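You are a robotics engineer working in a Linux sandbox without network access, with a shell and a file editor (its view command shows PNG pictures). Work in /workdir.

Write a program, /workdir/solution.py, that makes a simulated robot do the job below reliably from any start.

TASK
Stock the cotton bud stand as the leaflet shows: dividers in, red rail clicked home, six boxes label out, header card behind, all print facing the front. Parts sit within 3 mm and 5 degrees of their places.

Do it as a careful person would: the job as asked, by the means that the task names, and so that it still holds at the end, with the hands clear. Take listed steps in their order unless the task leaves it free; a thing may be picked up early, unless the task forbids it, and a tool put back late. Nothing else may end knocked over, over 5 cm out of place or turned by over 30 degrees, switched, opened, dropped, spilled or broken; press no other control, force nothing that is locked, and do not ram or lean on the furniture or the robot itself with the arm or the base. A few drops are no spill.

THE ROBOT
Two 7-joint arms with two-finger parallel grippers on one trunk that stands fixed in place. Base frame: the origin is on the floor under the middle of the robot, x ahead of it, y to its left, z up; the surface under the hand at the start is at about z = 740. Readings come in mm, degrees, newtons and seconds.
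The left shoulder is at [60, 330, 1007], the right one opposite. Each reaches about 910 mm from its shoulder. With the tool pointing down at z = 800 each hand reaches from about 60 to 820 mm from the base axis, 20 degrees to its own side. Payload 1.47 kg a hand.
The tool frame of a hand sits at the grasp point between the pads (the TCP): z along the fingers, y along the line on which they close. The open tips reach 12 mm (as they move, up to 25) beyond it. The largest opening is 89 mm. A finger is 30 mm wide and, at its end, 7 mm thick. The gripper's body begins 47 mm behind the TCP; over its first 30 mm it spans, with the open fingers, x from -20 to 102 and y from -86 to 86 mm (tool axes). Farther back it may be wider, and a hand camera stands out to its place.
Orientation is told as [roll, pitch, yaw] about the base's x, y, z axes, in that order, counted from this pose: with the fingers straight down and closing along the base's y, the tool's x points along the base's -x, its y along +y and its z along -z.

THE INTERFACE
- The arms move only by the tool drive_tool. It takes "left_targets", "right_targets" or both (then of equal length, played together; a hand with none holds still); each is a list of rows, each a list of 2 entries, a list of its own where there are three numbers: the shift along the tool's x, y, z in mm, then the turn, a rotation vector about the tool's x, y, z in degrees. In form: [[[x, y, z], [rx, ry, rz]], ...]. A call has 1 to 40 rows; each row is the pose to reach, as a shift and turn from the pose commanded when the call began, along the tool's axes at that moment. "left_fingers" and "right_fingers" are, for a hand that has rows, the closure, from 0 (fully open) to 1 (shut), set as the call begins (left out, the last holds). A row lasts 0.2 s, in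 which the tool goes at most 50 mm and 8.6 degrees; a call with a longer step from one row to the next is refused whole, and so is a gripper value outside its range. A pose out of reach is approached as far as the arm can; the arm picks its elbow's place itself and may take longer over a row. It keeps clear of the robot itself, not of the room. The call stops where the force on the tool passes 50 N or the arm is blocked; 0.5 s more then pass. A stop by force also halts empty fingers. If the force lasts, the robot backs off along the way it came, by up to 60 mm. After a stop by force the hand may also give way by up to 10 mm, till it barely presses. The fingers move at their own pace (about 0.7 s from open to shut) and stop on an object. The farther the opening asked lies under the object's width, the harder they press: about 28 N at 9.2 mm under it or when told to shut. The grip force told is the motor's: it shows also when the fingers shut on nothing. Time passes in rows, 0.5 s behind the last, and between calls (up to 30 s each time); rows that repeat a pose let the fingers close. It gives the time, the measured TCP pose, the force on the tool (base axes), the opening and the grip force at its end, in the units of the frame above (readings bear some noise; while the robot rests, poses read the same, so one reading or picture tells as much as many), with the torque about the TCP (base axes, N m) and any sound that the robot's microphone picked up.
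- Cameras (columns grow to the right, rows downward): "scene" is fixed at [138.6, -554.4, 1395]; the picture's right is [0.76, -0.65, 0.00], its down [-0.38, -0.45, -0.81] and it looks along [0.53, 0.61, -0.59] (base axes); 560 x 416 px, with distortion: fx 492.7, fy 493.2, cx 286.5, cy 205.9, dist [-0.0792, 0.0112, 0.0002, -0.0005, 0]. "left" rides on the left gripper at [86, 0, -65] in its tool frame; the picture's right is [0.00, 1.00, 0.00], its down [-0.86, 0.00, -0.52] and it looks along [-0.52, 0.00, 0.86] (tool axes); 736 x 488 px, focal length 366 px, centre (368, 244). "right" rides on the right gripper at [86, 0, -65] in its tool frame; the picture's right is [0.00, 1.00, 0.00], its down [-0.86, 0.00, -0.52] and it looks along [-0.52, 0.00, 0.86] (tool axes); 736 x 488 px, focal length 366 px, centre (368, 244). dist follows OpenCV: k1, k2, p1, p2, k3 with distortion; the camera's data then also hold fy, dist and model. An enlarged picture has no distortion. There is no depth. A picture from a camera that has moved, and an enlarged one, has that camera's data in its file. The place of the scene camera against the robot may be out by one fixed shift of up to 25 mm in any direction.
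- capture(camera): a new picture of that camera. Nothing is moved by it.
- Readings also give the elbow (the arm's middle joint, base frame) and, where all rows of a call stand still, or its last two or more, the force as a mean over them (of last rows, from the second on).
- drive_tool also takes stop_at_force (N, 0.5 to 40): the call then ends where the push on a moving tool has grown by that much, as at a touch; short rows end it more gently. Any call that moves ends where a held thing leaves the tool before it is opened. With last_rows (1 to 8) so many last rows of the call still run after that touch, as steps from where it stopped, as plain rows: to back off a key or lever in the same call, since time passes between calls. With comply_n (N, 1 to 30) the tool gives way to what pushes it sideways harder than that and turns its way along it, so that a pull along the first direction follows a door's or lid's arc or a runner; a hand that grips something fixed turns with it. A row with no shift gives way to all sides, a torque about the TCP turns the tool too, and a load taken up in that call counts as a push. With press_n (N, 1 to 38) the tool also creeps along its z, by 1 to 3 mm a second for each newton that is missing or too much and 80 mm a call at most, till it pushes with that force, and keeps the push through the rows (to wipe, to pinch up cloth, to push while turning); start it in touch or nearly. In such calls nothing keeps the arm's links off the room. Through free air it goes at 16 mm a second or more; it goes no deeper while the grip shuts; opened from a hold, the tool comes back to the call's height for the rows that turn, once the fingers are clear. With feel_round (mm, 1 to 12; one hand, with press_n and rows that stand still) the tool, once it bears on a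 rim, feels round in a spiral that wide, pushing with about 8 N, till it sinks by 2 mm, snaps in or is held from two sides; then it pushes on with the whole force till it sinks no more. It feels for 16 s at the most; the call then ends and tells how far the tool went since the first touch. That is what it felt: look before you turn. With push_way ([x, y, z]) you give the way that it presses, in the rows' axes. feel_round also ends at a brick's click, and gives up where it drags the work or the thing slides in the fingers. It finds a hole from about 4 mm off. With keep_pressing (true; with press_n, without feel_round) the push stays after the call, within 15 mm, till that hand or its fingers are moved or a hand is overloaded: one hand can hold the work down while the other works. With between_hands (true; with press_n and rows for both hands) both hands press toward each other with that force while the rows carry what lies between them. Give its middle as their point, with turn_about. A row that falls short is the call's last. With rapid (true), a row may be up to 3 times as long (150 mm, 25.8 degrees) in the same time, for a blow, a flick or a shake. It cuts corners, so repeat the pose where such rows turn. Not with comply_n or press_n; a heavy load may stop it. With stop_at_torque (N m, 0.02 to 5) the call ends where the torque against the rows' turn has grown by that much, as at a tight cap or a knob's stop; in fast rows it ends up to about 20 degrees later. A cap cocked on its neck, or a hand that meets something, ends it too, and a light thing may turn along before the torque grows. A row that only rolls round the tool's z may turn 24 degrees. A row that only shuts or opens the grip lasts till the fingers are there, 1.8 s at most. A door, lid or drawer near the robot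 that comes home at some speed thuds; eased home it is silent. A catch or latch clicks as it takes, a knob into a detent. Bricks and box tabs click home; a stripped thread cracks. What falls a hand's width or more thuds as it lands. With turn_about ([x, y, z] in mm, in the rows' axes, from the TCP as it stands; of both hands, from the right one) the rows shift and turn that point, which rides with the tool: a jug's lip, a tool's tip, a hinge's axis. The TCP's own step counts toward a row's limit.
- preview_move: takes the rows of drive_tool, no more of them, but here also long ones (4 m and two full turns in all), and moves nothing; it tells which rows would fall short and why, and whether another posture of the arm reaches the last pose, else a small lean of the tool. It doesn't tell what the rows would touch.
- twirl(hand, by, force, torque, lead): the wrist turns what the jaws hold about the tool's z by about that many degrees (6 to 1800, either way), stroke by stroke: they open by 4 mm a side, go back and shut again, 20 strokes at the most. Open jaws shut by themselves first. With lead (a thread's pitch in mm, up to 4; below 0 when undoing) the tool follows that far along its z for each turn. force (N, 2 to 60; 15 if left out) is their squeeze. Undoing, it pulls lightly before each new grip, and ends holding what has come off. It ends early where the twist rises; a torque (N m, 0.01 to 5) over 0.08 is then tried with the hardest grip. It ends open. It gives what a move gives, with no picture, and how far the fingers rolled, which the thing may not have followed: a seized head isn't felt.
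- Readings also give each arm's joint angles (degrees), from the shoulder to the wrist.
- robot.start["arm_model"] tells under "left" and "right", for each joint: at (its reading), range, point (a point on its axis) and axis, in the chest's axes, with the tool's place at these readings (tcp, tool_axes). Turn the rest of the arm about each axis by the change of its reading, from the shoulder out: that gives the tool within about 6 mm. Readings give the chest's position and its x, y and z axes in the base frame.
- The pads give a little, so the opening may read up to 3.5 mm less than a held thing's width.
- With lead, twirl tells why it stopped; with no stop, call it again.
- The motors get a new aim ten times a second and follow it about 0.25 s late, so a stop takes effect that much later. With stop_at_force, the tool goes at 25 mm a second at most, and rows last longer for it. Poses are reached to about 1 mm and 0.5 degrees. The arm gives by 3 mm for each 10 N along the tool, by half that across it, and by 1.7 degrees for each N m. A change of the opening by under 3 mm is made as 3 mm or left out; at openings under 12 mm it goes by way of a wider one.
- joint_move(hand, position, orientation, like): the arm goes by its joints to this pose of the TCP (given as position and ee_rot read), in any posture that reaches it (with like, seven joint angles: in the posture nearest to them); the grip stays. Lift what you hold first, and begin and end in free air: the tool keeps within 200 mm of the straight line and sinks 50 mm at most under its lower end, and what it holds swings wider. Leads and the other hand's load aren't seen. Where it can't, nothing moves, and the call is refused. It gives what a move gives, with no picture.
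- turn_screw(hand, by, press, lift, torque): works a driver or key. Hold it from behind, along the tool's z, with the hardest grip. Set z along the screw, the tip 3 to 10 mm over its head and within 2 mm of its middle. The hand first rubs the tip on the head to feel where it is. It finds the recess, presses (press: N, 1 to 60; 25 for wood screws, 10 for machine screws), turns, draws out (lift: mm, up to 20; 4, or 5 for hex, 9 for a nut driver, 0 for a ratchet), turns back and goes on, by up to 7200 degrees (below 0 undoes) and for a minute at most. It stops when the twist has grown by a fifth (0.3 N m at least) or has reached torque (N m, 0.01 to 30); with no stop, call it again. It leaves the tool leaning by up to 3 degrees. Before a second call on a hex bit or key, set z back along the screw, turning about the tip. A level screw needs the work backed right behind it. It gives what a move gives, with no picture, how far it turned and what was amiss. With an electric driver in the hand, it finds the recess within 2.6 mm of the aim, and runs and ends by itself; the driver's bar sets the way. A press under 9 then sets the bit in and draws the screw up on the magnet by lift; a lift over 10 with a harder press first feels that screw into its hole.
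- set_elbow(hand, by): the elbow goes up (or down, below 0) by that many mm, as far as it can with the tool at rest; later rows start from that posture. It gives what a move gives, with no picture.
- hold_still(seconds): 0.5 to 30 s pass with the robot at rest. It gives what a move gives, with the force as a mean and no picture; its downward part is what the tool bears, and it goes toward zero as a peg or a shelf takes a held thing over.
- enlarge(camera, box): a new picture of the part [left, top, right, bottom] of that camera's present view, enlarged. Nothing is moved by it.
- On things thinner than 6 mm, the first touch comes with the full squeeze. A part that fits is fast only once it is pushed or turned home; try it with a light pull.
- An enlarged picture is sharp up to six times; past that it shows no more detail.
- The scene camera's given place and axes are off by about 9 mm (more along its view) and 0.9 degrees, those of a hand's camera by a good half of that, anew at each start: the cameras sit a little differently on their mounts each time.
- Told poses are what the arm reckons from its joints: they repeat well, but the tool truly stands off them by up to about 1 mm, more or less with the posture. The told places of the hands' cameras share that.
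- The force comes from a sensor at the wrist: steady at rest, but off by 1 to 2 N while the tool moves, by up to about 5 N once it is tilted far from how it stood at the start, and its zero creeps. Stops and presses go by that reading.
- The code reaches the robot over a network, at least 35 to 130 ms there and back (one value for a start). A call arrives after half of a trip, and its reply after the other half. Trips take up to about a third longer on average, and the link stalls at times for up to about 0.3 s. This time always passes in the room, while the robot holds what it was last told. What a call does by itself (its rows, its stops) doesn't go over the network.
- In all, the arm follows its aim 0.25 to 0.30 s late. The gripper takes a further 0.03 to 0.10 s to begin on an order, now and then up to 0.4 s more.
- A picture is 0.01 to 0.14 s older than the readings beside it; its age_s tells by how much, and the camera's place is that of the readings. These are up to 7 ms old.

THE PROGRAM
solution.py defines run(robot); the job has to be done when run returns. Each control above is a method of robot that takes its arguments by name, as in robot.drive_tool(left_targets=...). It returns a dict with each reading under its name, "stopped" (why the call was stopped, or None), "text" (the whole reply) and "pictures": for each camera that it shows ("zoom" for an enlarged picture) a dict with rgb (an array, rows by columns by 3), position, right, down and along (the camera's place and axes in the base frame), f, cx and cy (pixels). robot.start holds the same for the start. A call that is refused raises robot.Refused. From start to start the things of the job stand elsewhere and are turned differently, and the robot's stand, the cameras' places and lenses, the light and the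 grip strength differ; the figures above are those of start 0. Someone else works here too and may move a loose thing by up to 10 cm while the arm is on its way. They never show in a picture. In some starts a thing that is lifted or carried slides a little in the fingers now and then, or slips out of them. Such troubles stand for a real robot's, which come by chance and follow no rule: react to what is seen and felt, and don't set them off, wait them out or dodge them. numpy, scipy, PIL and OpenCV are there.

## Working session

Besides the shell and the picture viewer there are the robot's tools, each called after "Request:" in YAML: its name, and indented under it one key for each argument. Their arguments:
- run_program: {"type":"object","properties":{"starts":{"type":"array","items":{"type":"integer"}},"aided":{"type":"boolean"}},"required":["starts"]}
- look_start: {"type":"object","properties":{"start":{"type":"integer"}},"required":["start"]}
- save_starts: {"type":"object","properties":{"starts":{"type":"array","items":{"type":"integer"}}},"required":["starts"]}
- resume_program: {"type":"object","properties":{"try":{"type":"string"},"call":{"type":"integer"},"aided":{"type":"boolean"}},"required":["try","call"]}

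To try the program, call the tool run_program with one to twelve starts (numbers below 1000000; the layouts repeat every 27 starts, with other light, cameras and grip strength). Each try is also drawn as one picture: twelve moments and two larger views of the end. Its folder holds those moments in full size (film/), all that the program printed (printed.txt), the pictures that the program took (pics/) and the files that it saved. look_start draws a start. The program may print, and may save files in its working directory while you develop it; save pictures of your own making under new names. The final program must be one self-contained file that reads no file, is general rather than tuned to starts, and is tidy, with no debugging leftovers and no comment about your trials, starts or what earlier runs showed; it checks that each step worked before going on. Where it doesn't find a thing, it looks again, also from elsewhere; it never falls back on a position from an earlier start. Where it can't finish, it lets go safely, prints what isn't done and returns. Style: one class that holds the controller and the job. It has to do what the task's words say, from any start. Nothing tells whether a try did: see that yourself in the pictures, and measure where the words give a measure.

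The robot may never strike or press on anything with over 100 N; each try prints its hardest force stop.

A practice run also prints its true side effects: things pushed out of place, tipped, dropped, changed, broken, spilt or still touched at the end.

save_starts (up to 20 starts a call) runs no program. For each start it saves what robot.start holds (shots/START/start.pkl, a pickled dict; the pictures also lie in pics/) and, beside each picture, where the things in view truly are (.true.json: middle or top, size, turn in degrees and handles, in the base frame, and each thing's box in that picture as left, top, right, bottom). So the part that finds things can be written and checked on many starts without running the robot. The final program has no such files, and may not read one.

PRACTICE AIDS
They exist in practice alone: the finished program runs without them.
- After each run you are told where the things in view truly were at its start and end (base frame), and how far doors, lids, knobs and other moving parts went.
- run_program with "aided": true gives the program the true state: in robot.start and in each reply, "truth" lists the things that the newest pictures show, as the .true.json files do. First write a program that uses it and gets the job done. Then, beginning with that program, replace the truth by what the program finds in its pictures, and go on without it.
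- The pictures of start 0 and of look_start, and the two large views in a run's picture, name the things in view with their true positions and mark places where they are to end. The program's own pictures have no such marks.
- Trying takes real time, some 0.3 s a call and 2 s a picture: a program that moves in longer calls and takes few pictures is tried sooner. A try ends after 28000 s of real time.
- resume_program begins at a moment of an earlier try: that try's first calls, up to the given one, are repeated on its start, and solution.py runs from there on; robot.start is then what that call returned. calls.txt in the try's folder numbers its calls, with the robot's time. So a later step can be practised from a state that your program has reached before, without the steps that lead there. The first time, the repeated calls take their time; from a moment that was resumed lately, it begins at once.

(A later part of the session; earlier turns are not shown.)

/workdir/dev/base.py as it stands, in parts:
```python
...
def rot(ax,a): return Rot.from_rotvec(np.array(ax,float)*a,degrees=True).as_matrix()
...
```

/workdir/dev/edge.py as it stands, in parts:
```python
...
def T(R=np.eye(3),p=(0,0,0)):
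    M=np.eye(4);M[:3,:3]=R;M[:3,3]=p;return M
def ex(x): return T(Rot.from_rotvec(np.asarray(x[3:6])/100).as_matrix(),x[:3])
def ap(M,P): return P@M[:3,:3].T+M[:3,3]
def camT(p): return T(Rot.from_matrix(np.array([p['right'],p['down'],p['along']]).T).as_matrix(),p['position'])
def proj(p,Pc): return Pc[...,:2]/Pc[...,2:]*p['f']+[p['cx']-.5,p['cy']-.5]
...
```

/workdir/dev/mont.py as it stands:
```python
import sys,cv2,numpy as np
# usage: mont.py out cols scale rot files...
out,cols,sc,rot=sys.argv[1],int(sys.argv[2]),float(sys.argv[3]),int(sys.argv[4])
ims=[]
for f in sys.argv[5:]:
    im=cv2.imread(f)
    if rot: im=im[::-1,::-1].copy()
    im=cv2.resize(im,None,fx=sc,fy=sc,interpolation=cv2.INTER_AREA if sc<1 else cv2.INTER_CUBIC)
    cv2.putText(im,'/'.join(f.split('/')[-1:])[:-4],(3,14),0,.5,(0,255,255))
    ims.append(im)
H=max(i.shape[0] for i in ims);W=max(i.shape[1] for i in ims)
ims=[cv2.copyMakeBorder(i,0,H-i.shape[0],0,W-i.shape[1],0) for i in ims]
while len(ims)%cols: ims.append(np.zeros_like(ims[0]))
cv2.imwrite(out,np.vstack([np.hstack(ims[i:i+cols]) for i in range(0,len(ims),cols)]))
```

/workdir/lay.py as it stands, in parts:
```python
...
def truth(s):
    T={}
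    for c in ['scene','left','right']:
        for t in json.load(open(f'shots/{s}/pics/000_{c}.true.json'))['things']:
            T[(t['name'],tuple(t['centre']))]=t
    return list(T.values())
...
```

View /workdir/m.png

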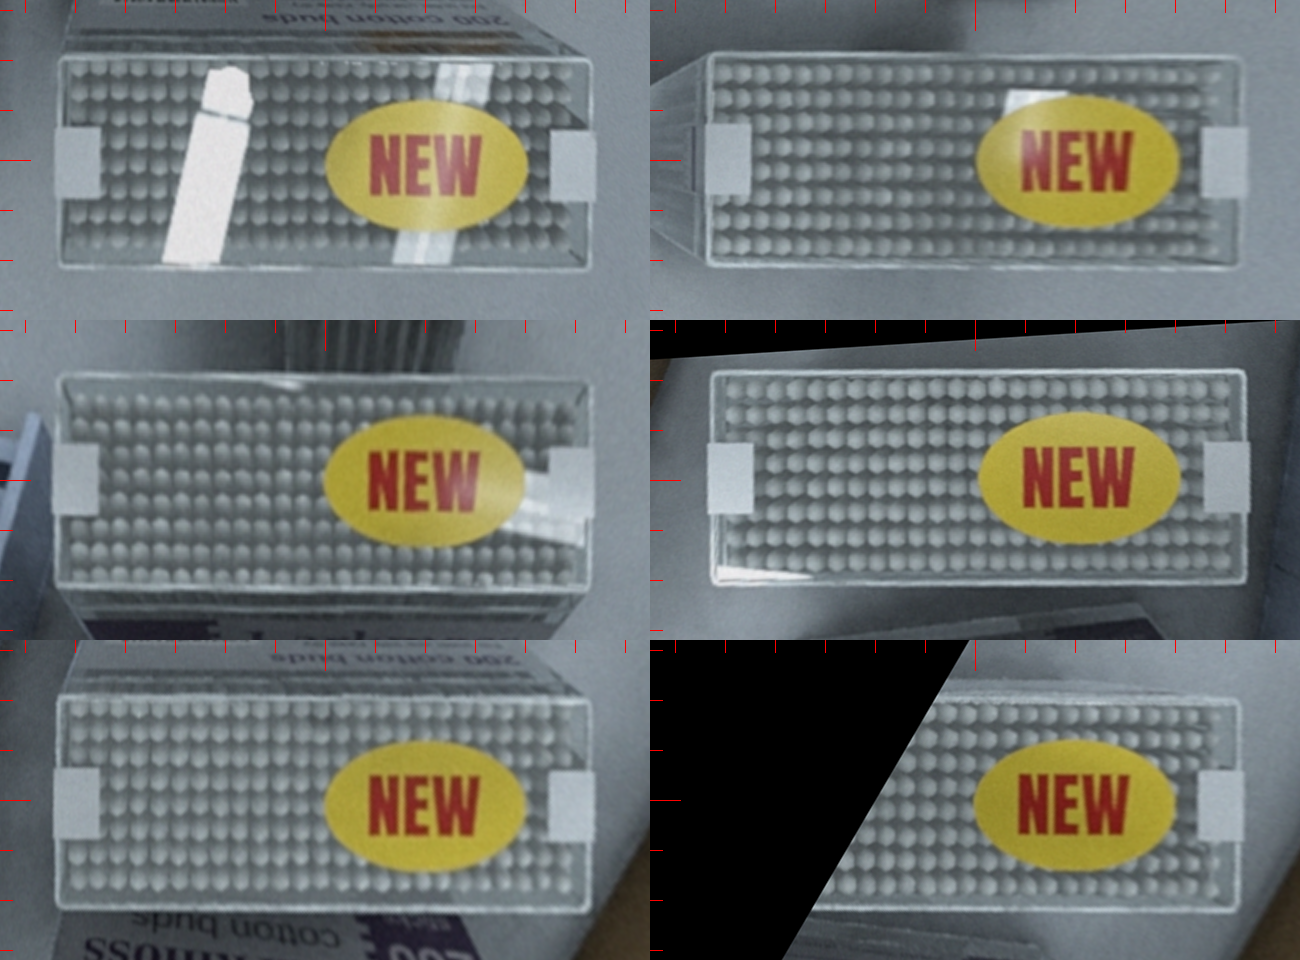

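View /workdir/m2.png

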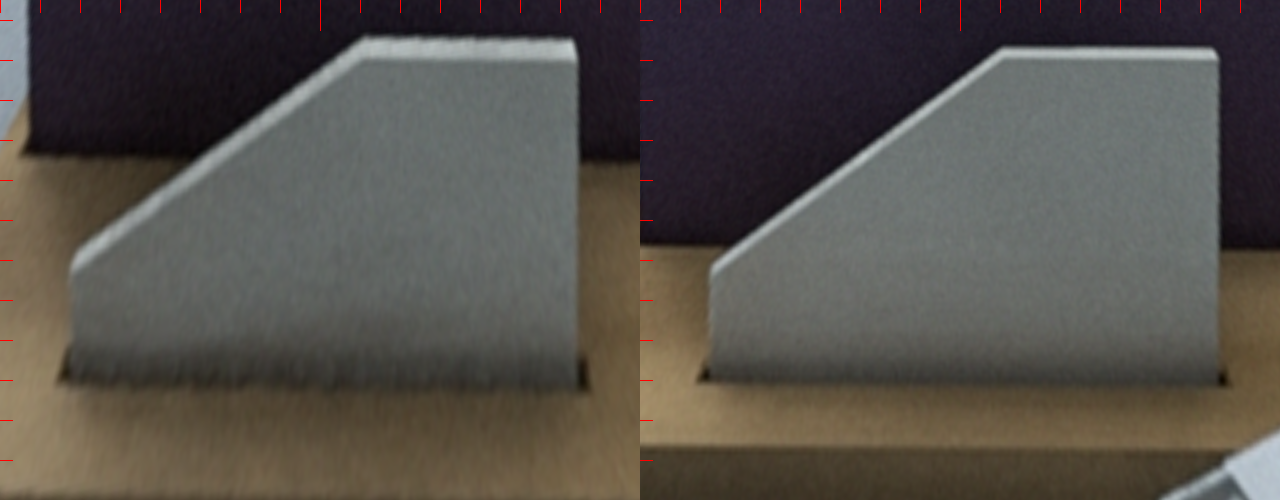

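```bash
cd /workdir
python dev/mont.py m.png 5 0.45 0 $(for s in 0 1 2 3 4 5 6 7 8 9 10 11 12 13 15 16 17 18 19 21 24 25 26 27 30; do echo shots/$s/pics/000_right.png; done); python dev/mont.py m2.png 2 1 0 runs/005_start0/s0.png runs/006_start0/s03.png runs/006_start0/r0.png runs/009_start0/h1.png
```

```text
(no output)
```

View /workdir/m.png

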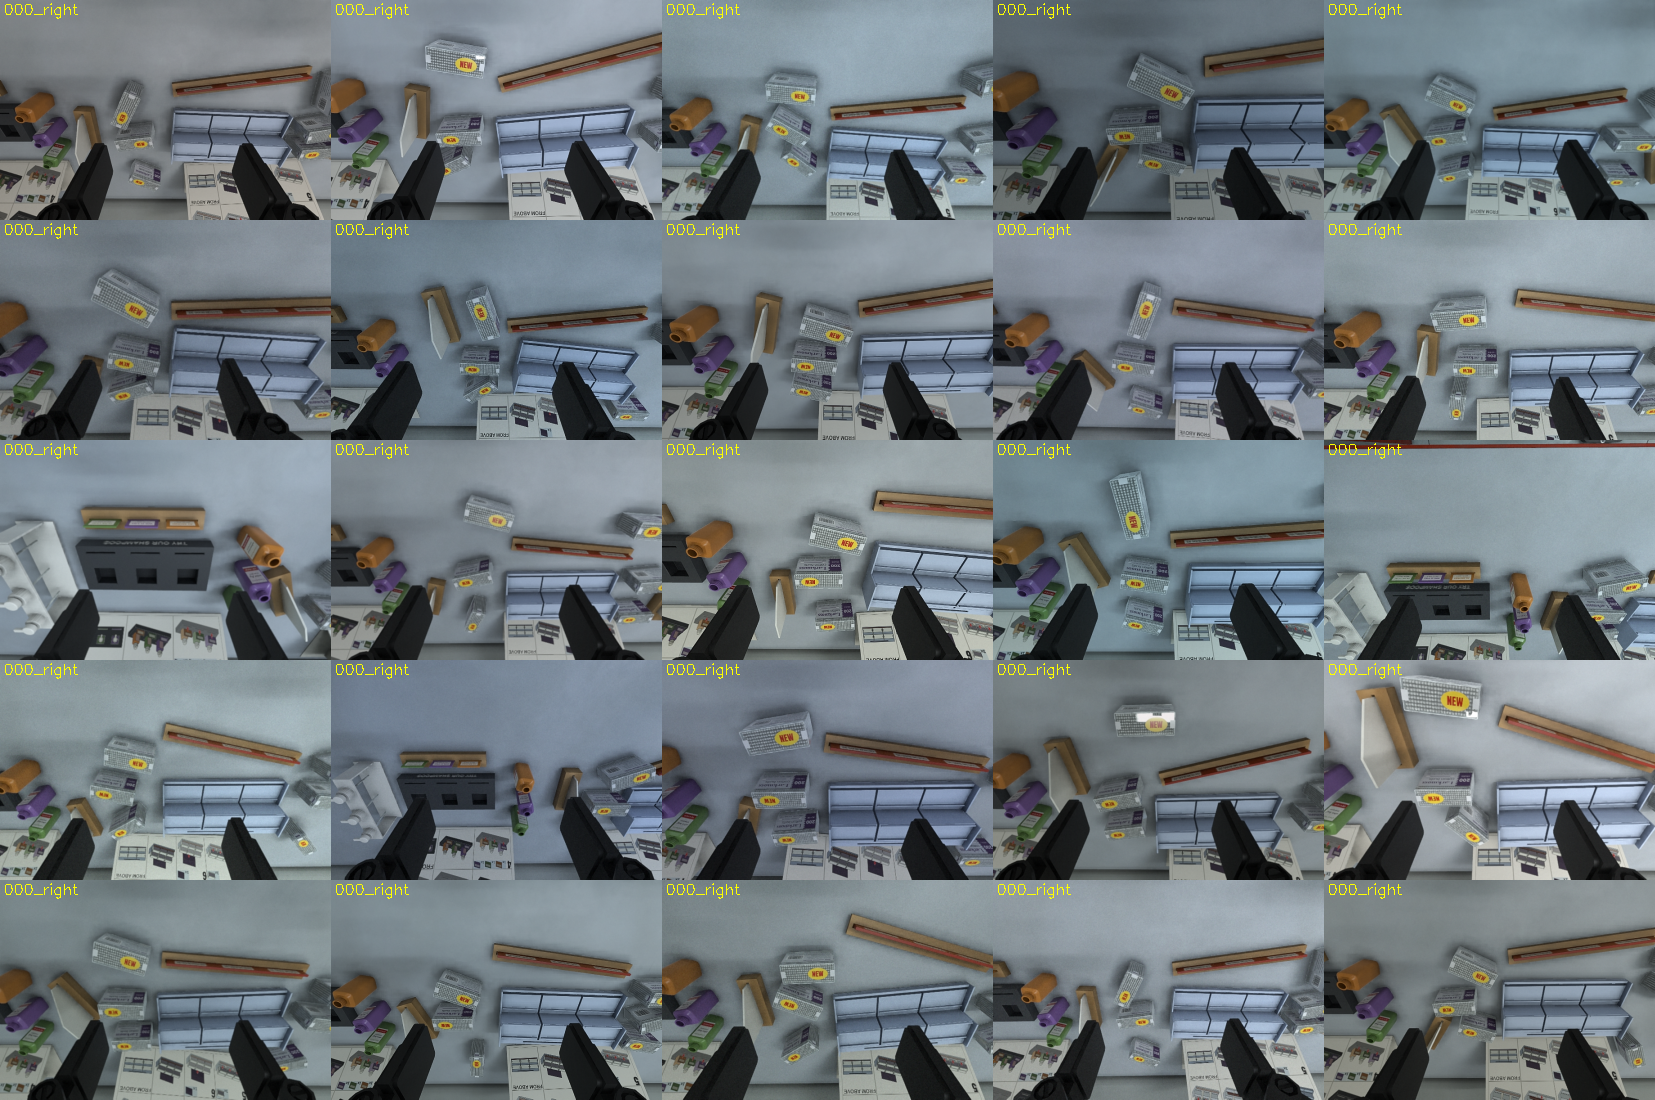

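View /workdir/m2.png

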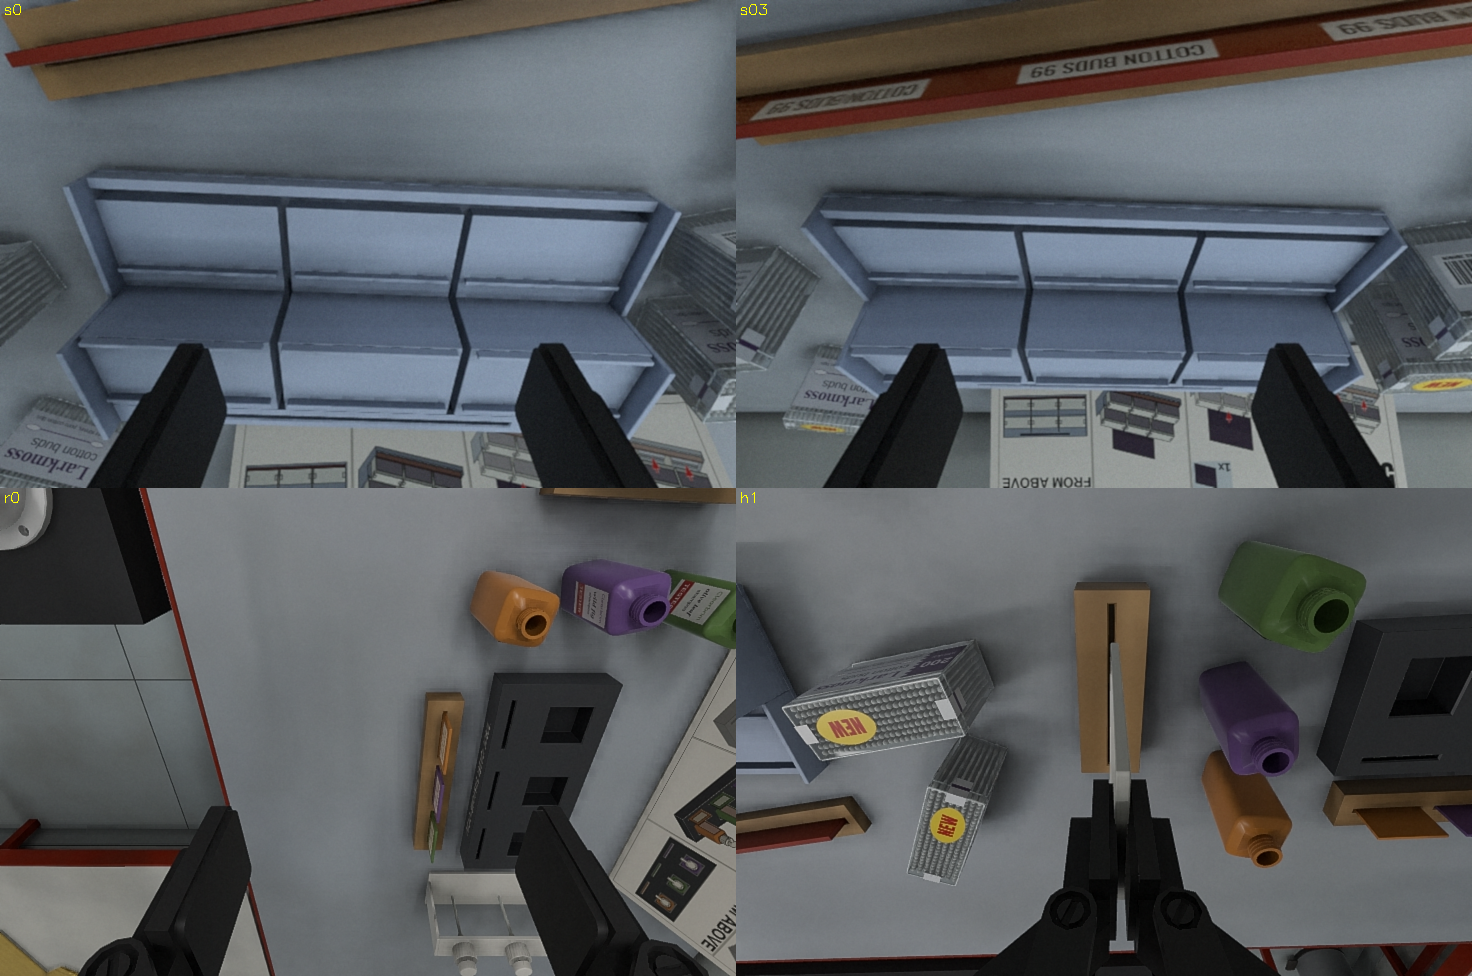

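```bash
cd /workdir; cat > t.py <<'E'
from lay import *
import collections,glob,re
R=collections.defaultdict(list)
for s in range(40):
    for t in truth(s): R[t['name']].append(t['centre']+[t['yaw']]+t['size'])
for k,v in R.items():
    v=np.array(v);print(k,len(v),v.min(0)[:4],v.max(0))
for f in sorted(glob.glob('runs/*/*.pkl')):
    v=pickle.load(open(f,'rb'))
    for t in v.get('truth') or []:
        if 'leaflet' in t['name'] or 'guide' in t['name']: print(f,t);break
E
python t.py | head -40; grep -il leaflet runs/*/* shots/*/pics/*.json | head; python -c "
import pickle
d=pickle.load(open('shots/0/start.pkl','rb'));print(d.keys());print(d['arm_model']['left']);print(d['text'][:1500])"
```

```text
cotton bud stand 40 [ 624.  -57.  780. -100.] [753. 151. 780. -84. 349. 161.  80.]
lane divider 79 [ 484. -449.  798.  -30.] [768. 548. 798.  30. 127.   4. 105.]
header card 40 [514. 379. 841. -29.] [764. 594. 841.  26. 200.   4. 190.]
new bud box 240 [ 410. -354.  778. -177.] [852. 440. 778. 177. 107.  43.  76.]
price rail 40 [ 455.  -41.  761. -107.] [569. 141. 761. -67. 338.   6.  32.]
rail rest 32 [ 455.  -41.  747. -107.] [569. 141. 747. -67. 360.  40.  14.]
large wash carton 9 [400. 678. 807. -96.] [450. 828. 807. -96.  44.  44. 135.]
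price card 9 [ 290.  680.  776. -180.] [340. 830. 776. 180.  70.   3.  62.]
price card rest 9 [ 290.  680.  751. -180.] [ 340.  830.  751. -180.   90.   40.   22.]
small cream carton 7 [ 500.  680.  785. -177.] [ 550.  780.  785. -177.   66.   40.   90.]
almond tester 21 [ 520. -585.  792.  -10.] [ 570. -385.  792.  -10.   44.   44.  105.]
wild fig tester 13 [ 605. -575.  792.  -78.] [ 655. -375.  792.  -78.   44.   44.  105.]
divider rest 15 [ 484. -449.  755.  -30.] [ 742. -267.  755.   30.  150.   50.   30.]
olive leaf tester 1 [ 690. -585.  792. -110.] [ 690. -585.  792. -110.   44.   44.  105.]
card rest 16 [517. 358. 755. -19.] [736. 568. 755.  26. 220.  75.  30.]
almond ticket 6 [ 480. -685.  771.  -90.] [ 530. -535.  771.  -90.   60.    3.   52.]
wild fig ticket 6 [ 480. -760.  771.  -90.] [ 530. -610.  771.  -90.   60.    3.   52.]
ticket rest 4 [ 480. -760.  751.  -90.] [ 530. -610.  751.  -90.  240.   40.   22.]
tester stand 3 [ 595. -710.  757.  -90.] [ 645. -610.  757.  -90.  290.  124.   34.]
bamboo tray 1 [393. 848. 755. -90.] [393. 848. 755. -90. 212. 297.  30.]
runs/006_start0/pushed.pkl {'name': 'leaflet', 'centre': [872.0, 201.0, 873.0], 'size': [420.0, 193.0, 265.0], 'yaw': -86.0, 'tilt': 0, 'foot_top_z': [740.0, 1005.0]}
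runs/006_start0/s00.pkl {'name': 'leaflet', 'centre': [872.0, 201.0, 873.0], 'size': [420.0, 193.0, 265.0], 'yaw': -86.0, 'tilt': 0, 'foot_top_z': [740.0, 1005.0]}
runs/006_start0/s01.pkl {'name': 'leaflet', 'centre': [872.0, 201.0, 873.0], 'size': [420.0, 193.0, 265.0], 'yaw': -86.0, 'tilt': 0, 'foot_top_z': [740.0, 1005.0]}
runs/006_start0/s04.pkl {'name': 'leaflet', 'centre': [872.0, 201.0, 873.0], 'size': [420.0, 193.0, 265.0], 'yaw': -86.0, 'tilt': 0, 'foot_top_z': [740.0, 1005.0]}
runs/006_start0/s05.pkl {'name': 'leaflet', 'centre': [872.0, 201.0, 873.0], 'size': [420.0, 193.0, 265.0], 'yaw': -86.0, 'tilt': 0, 'foot_top_z': [740.0, 1005.0]}
runs/006_start0/s06.pkl {'name': 'leaflet', 'centre': [872.0, 201.0, 873.0], 'size': [420.0, 193.0, 265.0], 'yaw': -86.0, 'tilt': 0, 'foot_top_z': [740.0, 1005.0]}
runs/006_start0/s07.pkl {'name': 'leaflet', 'centre': [872.0, 201.0, 873.0], 'size': [420.0, 193.0, 265.0], 'yaw': -86.0, 'tilt': 0, 'foot_top_z': [740.0, 1005.0]}
runs/006_start0/s08.pkl {'name': 'leaflet', 'centre': [872.0, 201.0, 873.0], 'size': [420.0, 193.0, 265.0], 'yaw': -86.0, 'tilt': 0, 'foot_top_z': [740.0, 1005.0]}
runs/006_start0/s09.pkl {'name': 'leaflet', 'centre': [872.0, 201.0, 873.0], 'size': [420.0, 193.0, 265.0], 'yaw': -86.0, 'tilt': 0, 'foot_top_z': [740.0, 1005.0]}
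runs/006_start0/s10.pkl {'name': 'leaflet', 'centre': [872.0, 201.0, 873.0], 'size': [420.0, 193.0, 265.0], 'yaw': -86.0, 'tilt': 0, 'foot_top_z': [740.0, 1005.0]}
runs/006_start0/s11.pkl {'name': 'leaflet', 'centre': [872.0, 201.0, 873.0], 'size': [420.0, 193.0, 265.0], 'yaw': -86.0, 'tilt': 0, 'foot_top_z': [740.0, 1005.0]}
runs/006_start0/s12.pkl {'name': 'leaflet', 'centre': [872.0, 201.0, 873.0], 'size': [420.0, 193.0, 265.0], 'yaw': -86.0, 'tilt': 0, 'foot_top_z': [740.0, 1005.0]}
runs/006_start0/s13.pkl {'name': 'leaflet', 'centre': [872.0, 201.0, 873.0], 'size': [420.0, 193.0, 265.0], 'yaw': -86.0, 'tilt': 0, 'foot_top_z': [740.0, 1005.0]}
runs/006_start0/s14.pkl {'name': 'leaflet', 'centre': [872.0, 201.0, 873.0], 'size': [420.0, 193.0, 265.0], 'yaw': -86.0, 'tilt': 0, 'foot_top_z': [740.0, 1005.0]}
runs/007_start0/b0.pkl {'name': 'leaflet', 'centre': [872.0, 201.0, 873.0], 'size': [420.0, 193.0, 265.0], 'yaw': -86.0, 'tilt': 0, 'foot_top_z': [740.0, 1005.0]}
runs/007_start0/b1.pkl {'name': 'leaflet', 'centre': [872.0, 201.0, 873.0], 'size': [420.0, 193.0, 265.0], 'yaw': -86.0, 'tilt': 0, 'foot_top_z': [740.0, 1005.0]}
runs/007_start0/b4.pkl {'name': 'leaflet', 'centre': [872.0, 201.0, 873.0], 'size': [420.0, 193.0, 265.0], 'yaw': -86.0, 'tilt': 0, 'foot_top_z': [740.0, 1005.0]}
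runs/007_start0/b5.pkl {'name': 'leaflet', 'centre': [872.0, 201.0, 873.0], 'size': [420.0, 193.0, 265.0], 'yaw': -86.0, 'tilt': 0, 'foot_top_z': [740.0, 1005.0]}
runs/007_start0/d1.pkl {'name': 'leaflet', 'centre': [872.0, 201.0, 873.0], 'size': [420.0, 193.0, 265.0], 'yaw': -86.0, 'tilt': 0, 'foot_top_z': [740.0, 1005.0]}
runs/007_start0/d2.pkl {'name': 'leaflet', 'centre': [872.0, 201.0, 873.0], 'size': [420.0, 193.0, 265.0], 'yaw': -86.0, 'tilt': 0, 'foot_top_z': [740.0, 1005.0]}
runs/004_start0/a0.pkl
runs/004_start0/a1.pkl
runs/004_start0/z0.pkl
runs/004_start0/z1.pkl
runs/004_start0/z2.pkl
runs/004_start0/z3.pkl
runs/004_start0/zs.pkl
runs/005_start0/a1.pkl
runs/005_start0/s0.pkl
runs/005_start0/s1.pkl
dict_keys(['stopped', 'text', 'time_s', 'left_position', 'left_ee_rot', 'left_wrist_force', 'left_ft_torque', 'left_grip_width', 'left_grip_force', 'left_joint angles', 'left_elbow', 'right_position', 'right_ee_rot', 'right_wrist_force', 'right_ft_torque', 'right_grip_width', 'right_grip_force', 'right_joint angles', 'right_elbow', 'chest position', 'chest axes', 'pictures', 'arm_model'])
{'at': [75.36, -28.89, -44.95, 124.57, -20.45, 77.56, -141.19], 'range': [[-175.0, 175.0], [-116.0, 118.0], [-175.0, 175.0], [-3.0, 181.0], [-175.0, 175.0], [-95.0, 178.0], [-175.0, 175.0]], 'point': [[60.0, 330.0, 0.0], [60.0, 330.0, 0.0], [24.2, 467.0, 256.5], [68.3, 444.9, 274.5], [358.1, 246.6, 271.7], [358.1, 246.6, 271.7], [417.4, 198.9, 174.7]], 'axis': [[0.0, 0.0, -1.0], [0.9676, 0.2527, 0.0], [0.1221, -0.4674, -0.8756], [0.5285, 0.7773, -0.3413], [-0.761, 0.612, 0.2153], [0.6267, 0.7793, 0.0], [-0.0002, 0.0002, 1.0]], 'slides': [False, False, False, False, False, False, False], 'tcp': [417.4, 198.9, 24.9], 'tool_axes': [[-1.0, -0.0001, -0.0002], [-0.0001, 1.0, -0.0002], [0.0002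, -0.0002, -1.0]]}
time_s: 0.0
left_position: [417.2, 199.2, 1031.8]
left_ee_rot: [0.0, 0.0, 0.0]
left_wrist_force: [0.0, 0.0, 0.0]
left_ft_torque: [0.0, 0.0, 0.0]
left_grip_width: 88.7
left_grip_force: 0.1
left_joint angles: [75.4, -28.9, -44.9, 124.6, -20.5, 77.6, -141.2]
left_elbow: [68.1, 445.2, 1281.0]
right_position: [384.2, -77.4, 1099.1]
right_ee_rot: [0.0, 0.0, 0.0]
right_wrist_force: [0.0, 0.0, 0.0]
right_ft_torque: [0.0, 0.0, 0.0]
right_grip_width: 88.7
right_grip_force: 0.0
right_joint angles: [42.5, -12.9, -3.9, 108.8, -0.9, 84.1, -141.3]
right_elbow: [51.9, -342.1, 1303.8]
chest position: [0.0, -0.2, 1006.9]
chest axes: [[1.0, 0.0004, 0.0], [-0.0004, 1.0, 0.0], [0.0, 0.0, 1.0]]grep: runs/002_start1/pics: Is a directory
grep: runs/004_start0/film: Is a directory
grep: runs/004_start0/pics: Is a directory
grep: runs/005_start0/film: Is a directory
grep: runs/005_start0/pics: Is a directory
grep: runs/006_start0/film: Is a directory
grep: runs/006_start0/pics: Is a directory
```

```bash
cd /workdir; python dev/fitstand.py 'runs/006_start0/s??.pkl' | sed -n 11,12p; python - <<'E'
import sys,glob;sys.path.insert(0,'dev')
from edge import *
from base import rot
HE=ex([-0.43,-3.92,1.31,0.41,-0.27,0.27])
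ims=[]
for f in ['runs/004_start0/a0.pkl','runs/004_start0/a1.pkl','runs/005_start0/a1.pkl','runs/007_start0/d0.pkl']:
    v=pickle.load(open(f,'rb'));p=v['pic'];C=camT(p)@(HE if v['hand']=='left' else np.eye(4));im=p['rgb'][:,:,::-1].copy()
    M=T(rot([0,0,1],-86),[872,201,740])
    for dy,col in((0,(0,0,255)),(-45,(0,255,0))):
        P=np.array([[-210,-96.5,0],[210,-96.5,0],[210,37+dy,265],[-210,37+dy,265]])
        Q=np.concatenate([np.linspace(P[i],P[(i+1)%4],30) for i in range(4)]);Pc=ap(np.linalg.inv(C)@M,Q)
        for u in proj(p,Pc[Pc[:,2]>10]): cv2.circle(im,tuple(int(x) for x in u),1,col,-1)
    ims.append(im)
cv2.imwrite('m.png',np.vstack([np.hstack(ims[:2]),np.hstack(ims[2:])]))
E
```

```text
{'hl': 174.46, 'il': 170.69, 'yf': -80.5, 'g0': -73.9, 'g1': -66.65, 'h1': 18.08, 'h2': 65.95, 'w1': 31.97, 'w2': 80.0, 'ys': -1.4, 's0': 55.01, 's1': 60.06, 'ye': 62.33, 'c0': 69.1, 'c1': 73.57, 'cl': 100.44, 'yb': 80.43, 'r10': -20.07, 'r11': -17.45, 'rh': 5.79, 'r20': -1.48, 'r21': 1.14, 'r30': 48.63, 'r31': 51.14, 'rh2': 5.89, 'rh3': 5.92, 'hlip': 18.0}
handeye [-0.43 -3.92  1.31  0.41 -0.27  0.27] stand [0.37 0.89 0.5 ]Traceback (most recent call last):
  File "<stdin>", line 7, in <module>
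KeyError: 'hand'
```

View /workdir/m.png

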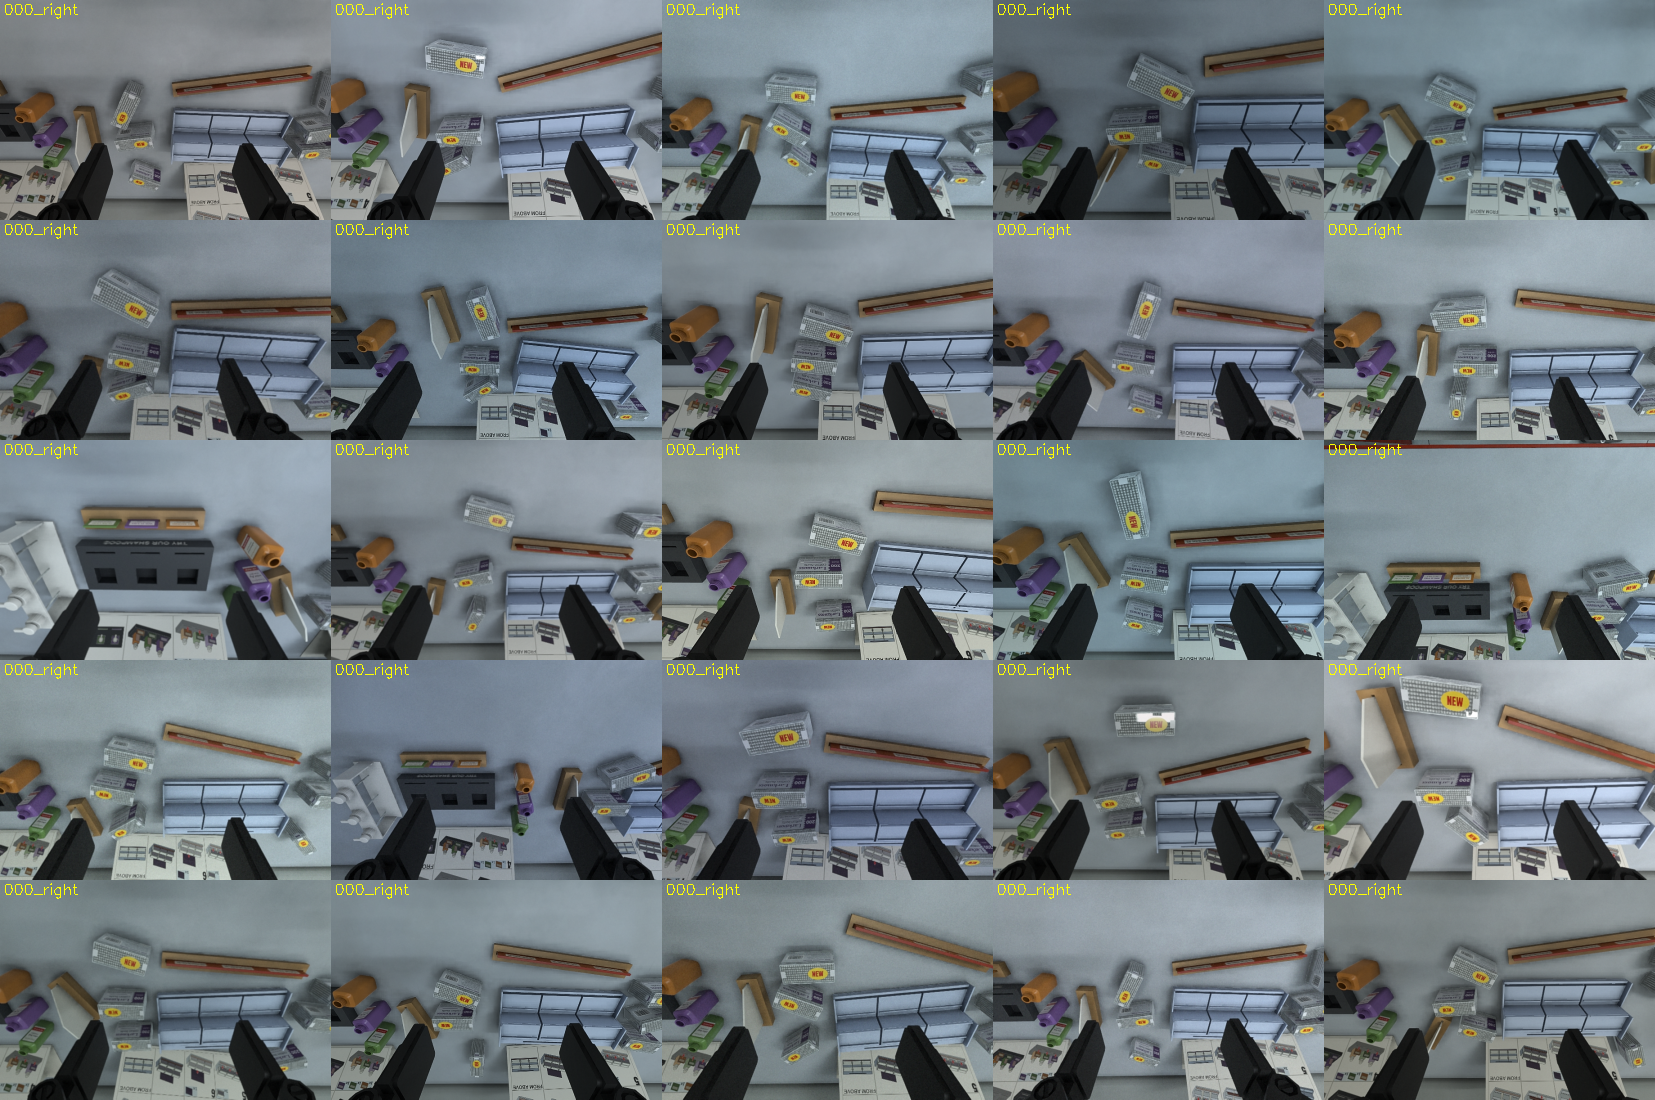

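```bash
cd /workdir; python - <<'E'
import sys,glob;sys.path.insert(0,'dev')
from edge import *
from base import rot
ims=[]
for f in ['runs/004_start0/a0.pkl','runs/004_start0/a1.pkl','runs/005_start0/a1.pkl','runs/007_start0/d0.pkl']:
    v=pickle.load(open(f,'rb'));p=v['pic'] if 'pic' in v else v;C=camT(p);im=p['rgb'][:,:,::-1].copy()
    M=T(rot([0,0,1],-86),[872,201,740])
    for dy,col in((0,(0,0,255)),(-45,(0,255,0))):
        P=np.array([[-210,-96.5,0],[210,-96.5,0],[210,37+dy,265],[-210,37+dy,265]])
        Q=np.concatenate([np.linspace(P[i],P[(i+1)%4],30) for i in range(4)]);Pc=ap(np.linalg.inv(C)@M,Q)
        for u in proj(p,Pc[Pc[:,2]>10]): cv2.circle(im,tuple(int(x) for x in u),1,col,-1)
    ims.append(im)
cv2.imwrite('m.png',np.vstack([np.hstack(ims[:2]),np.hstack(ims[2:])]))
E
```

```text
(no output)
```

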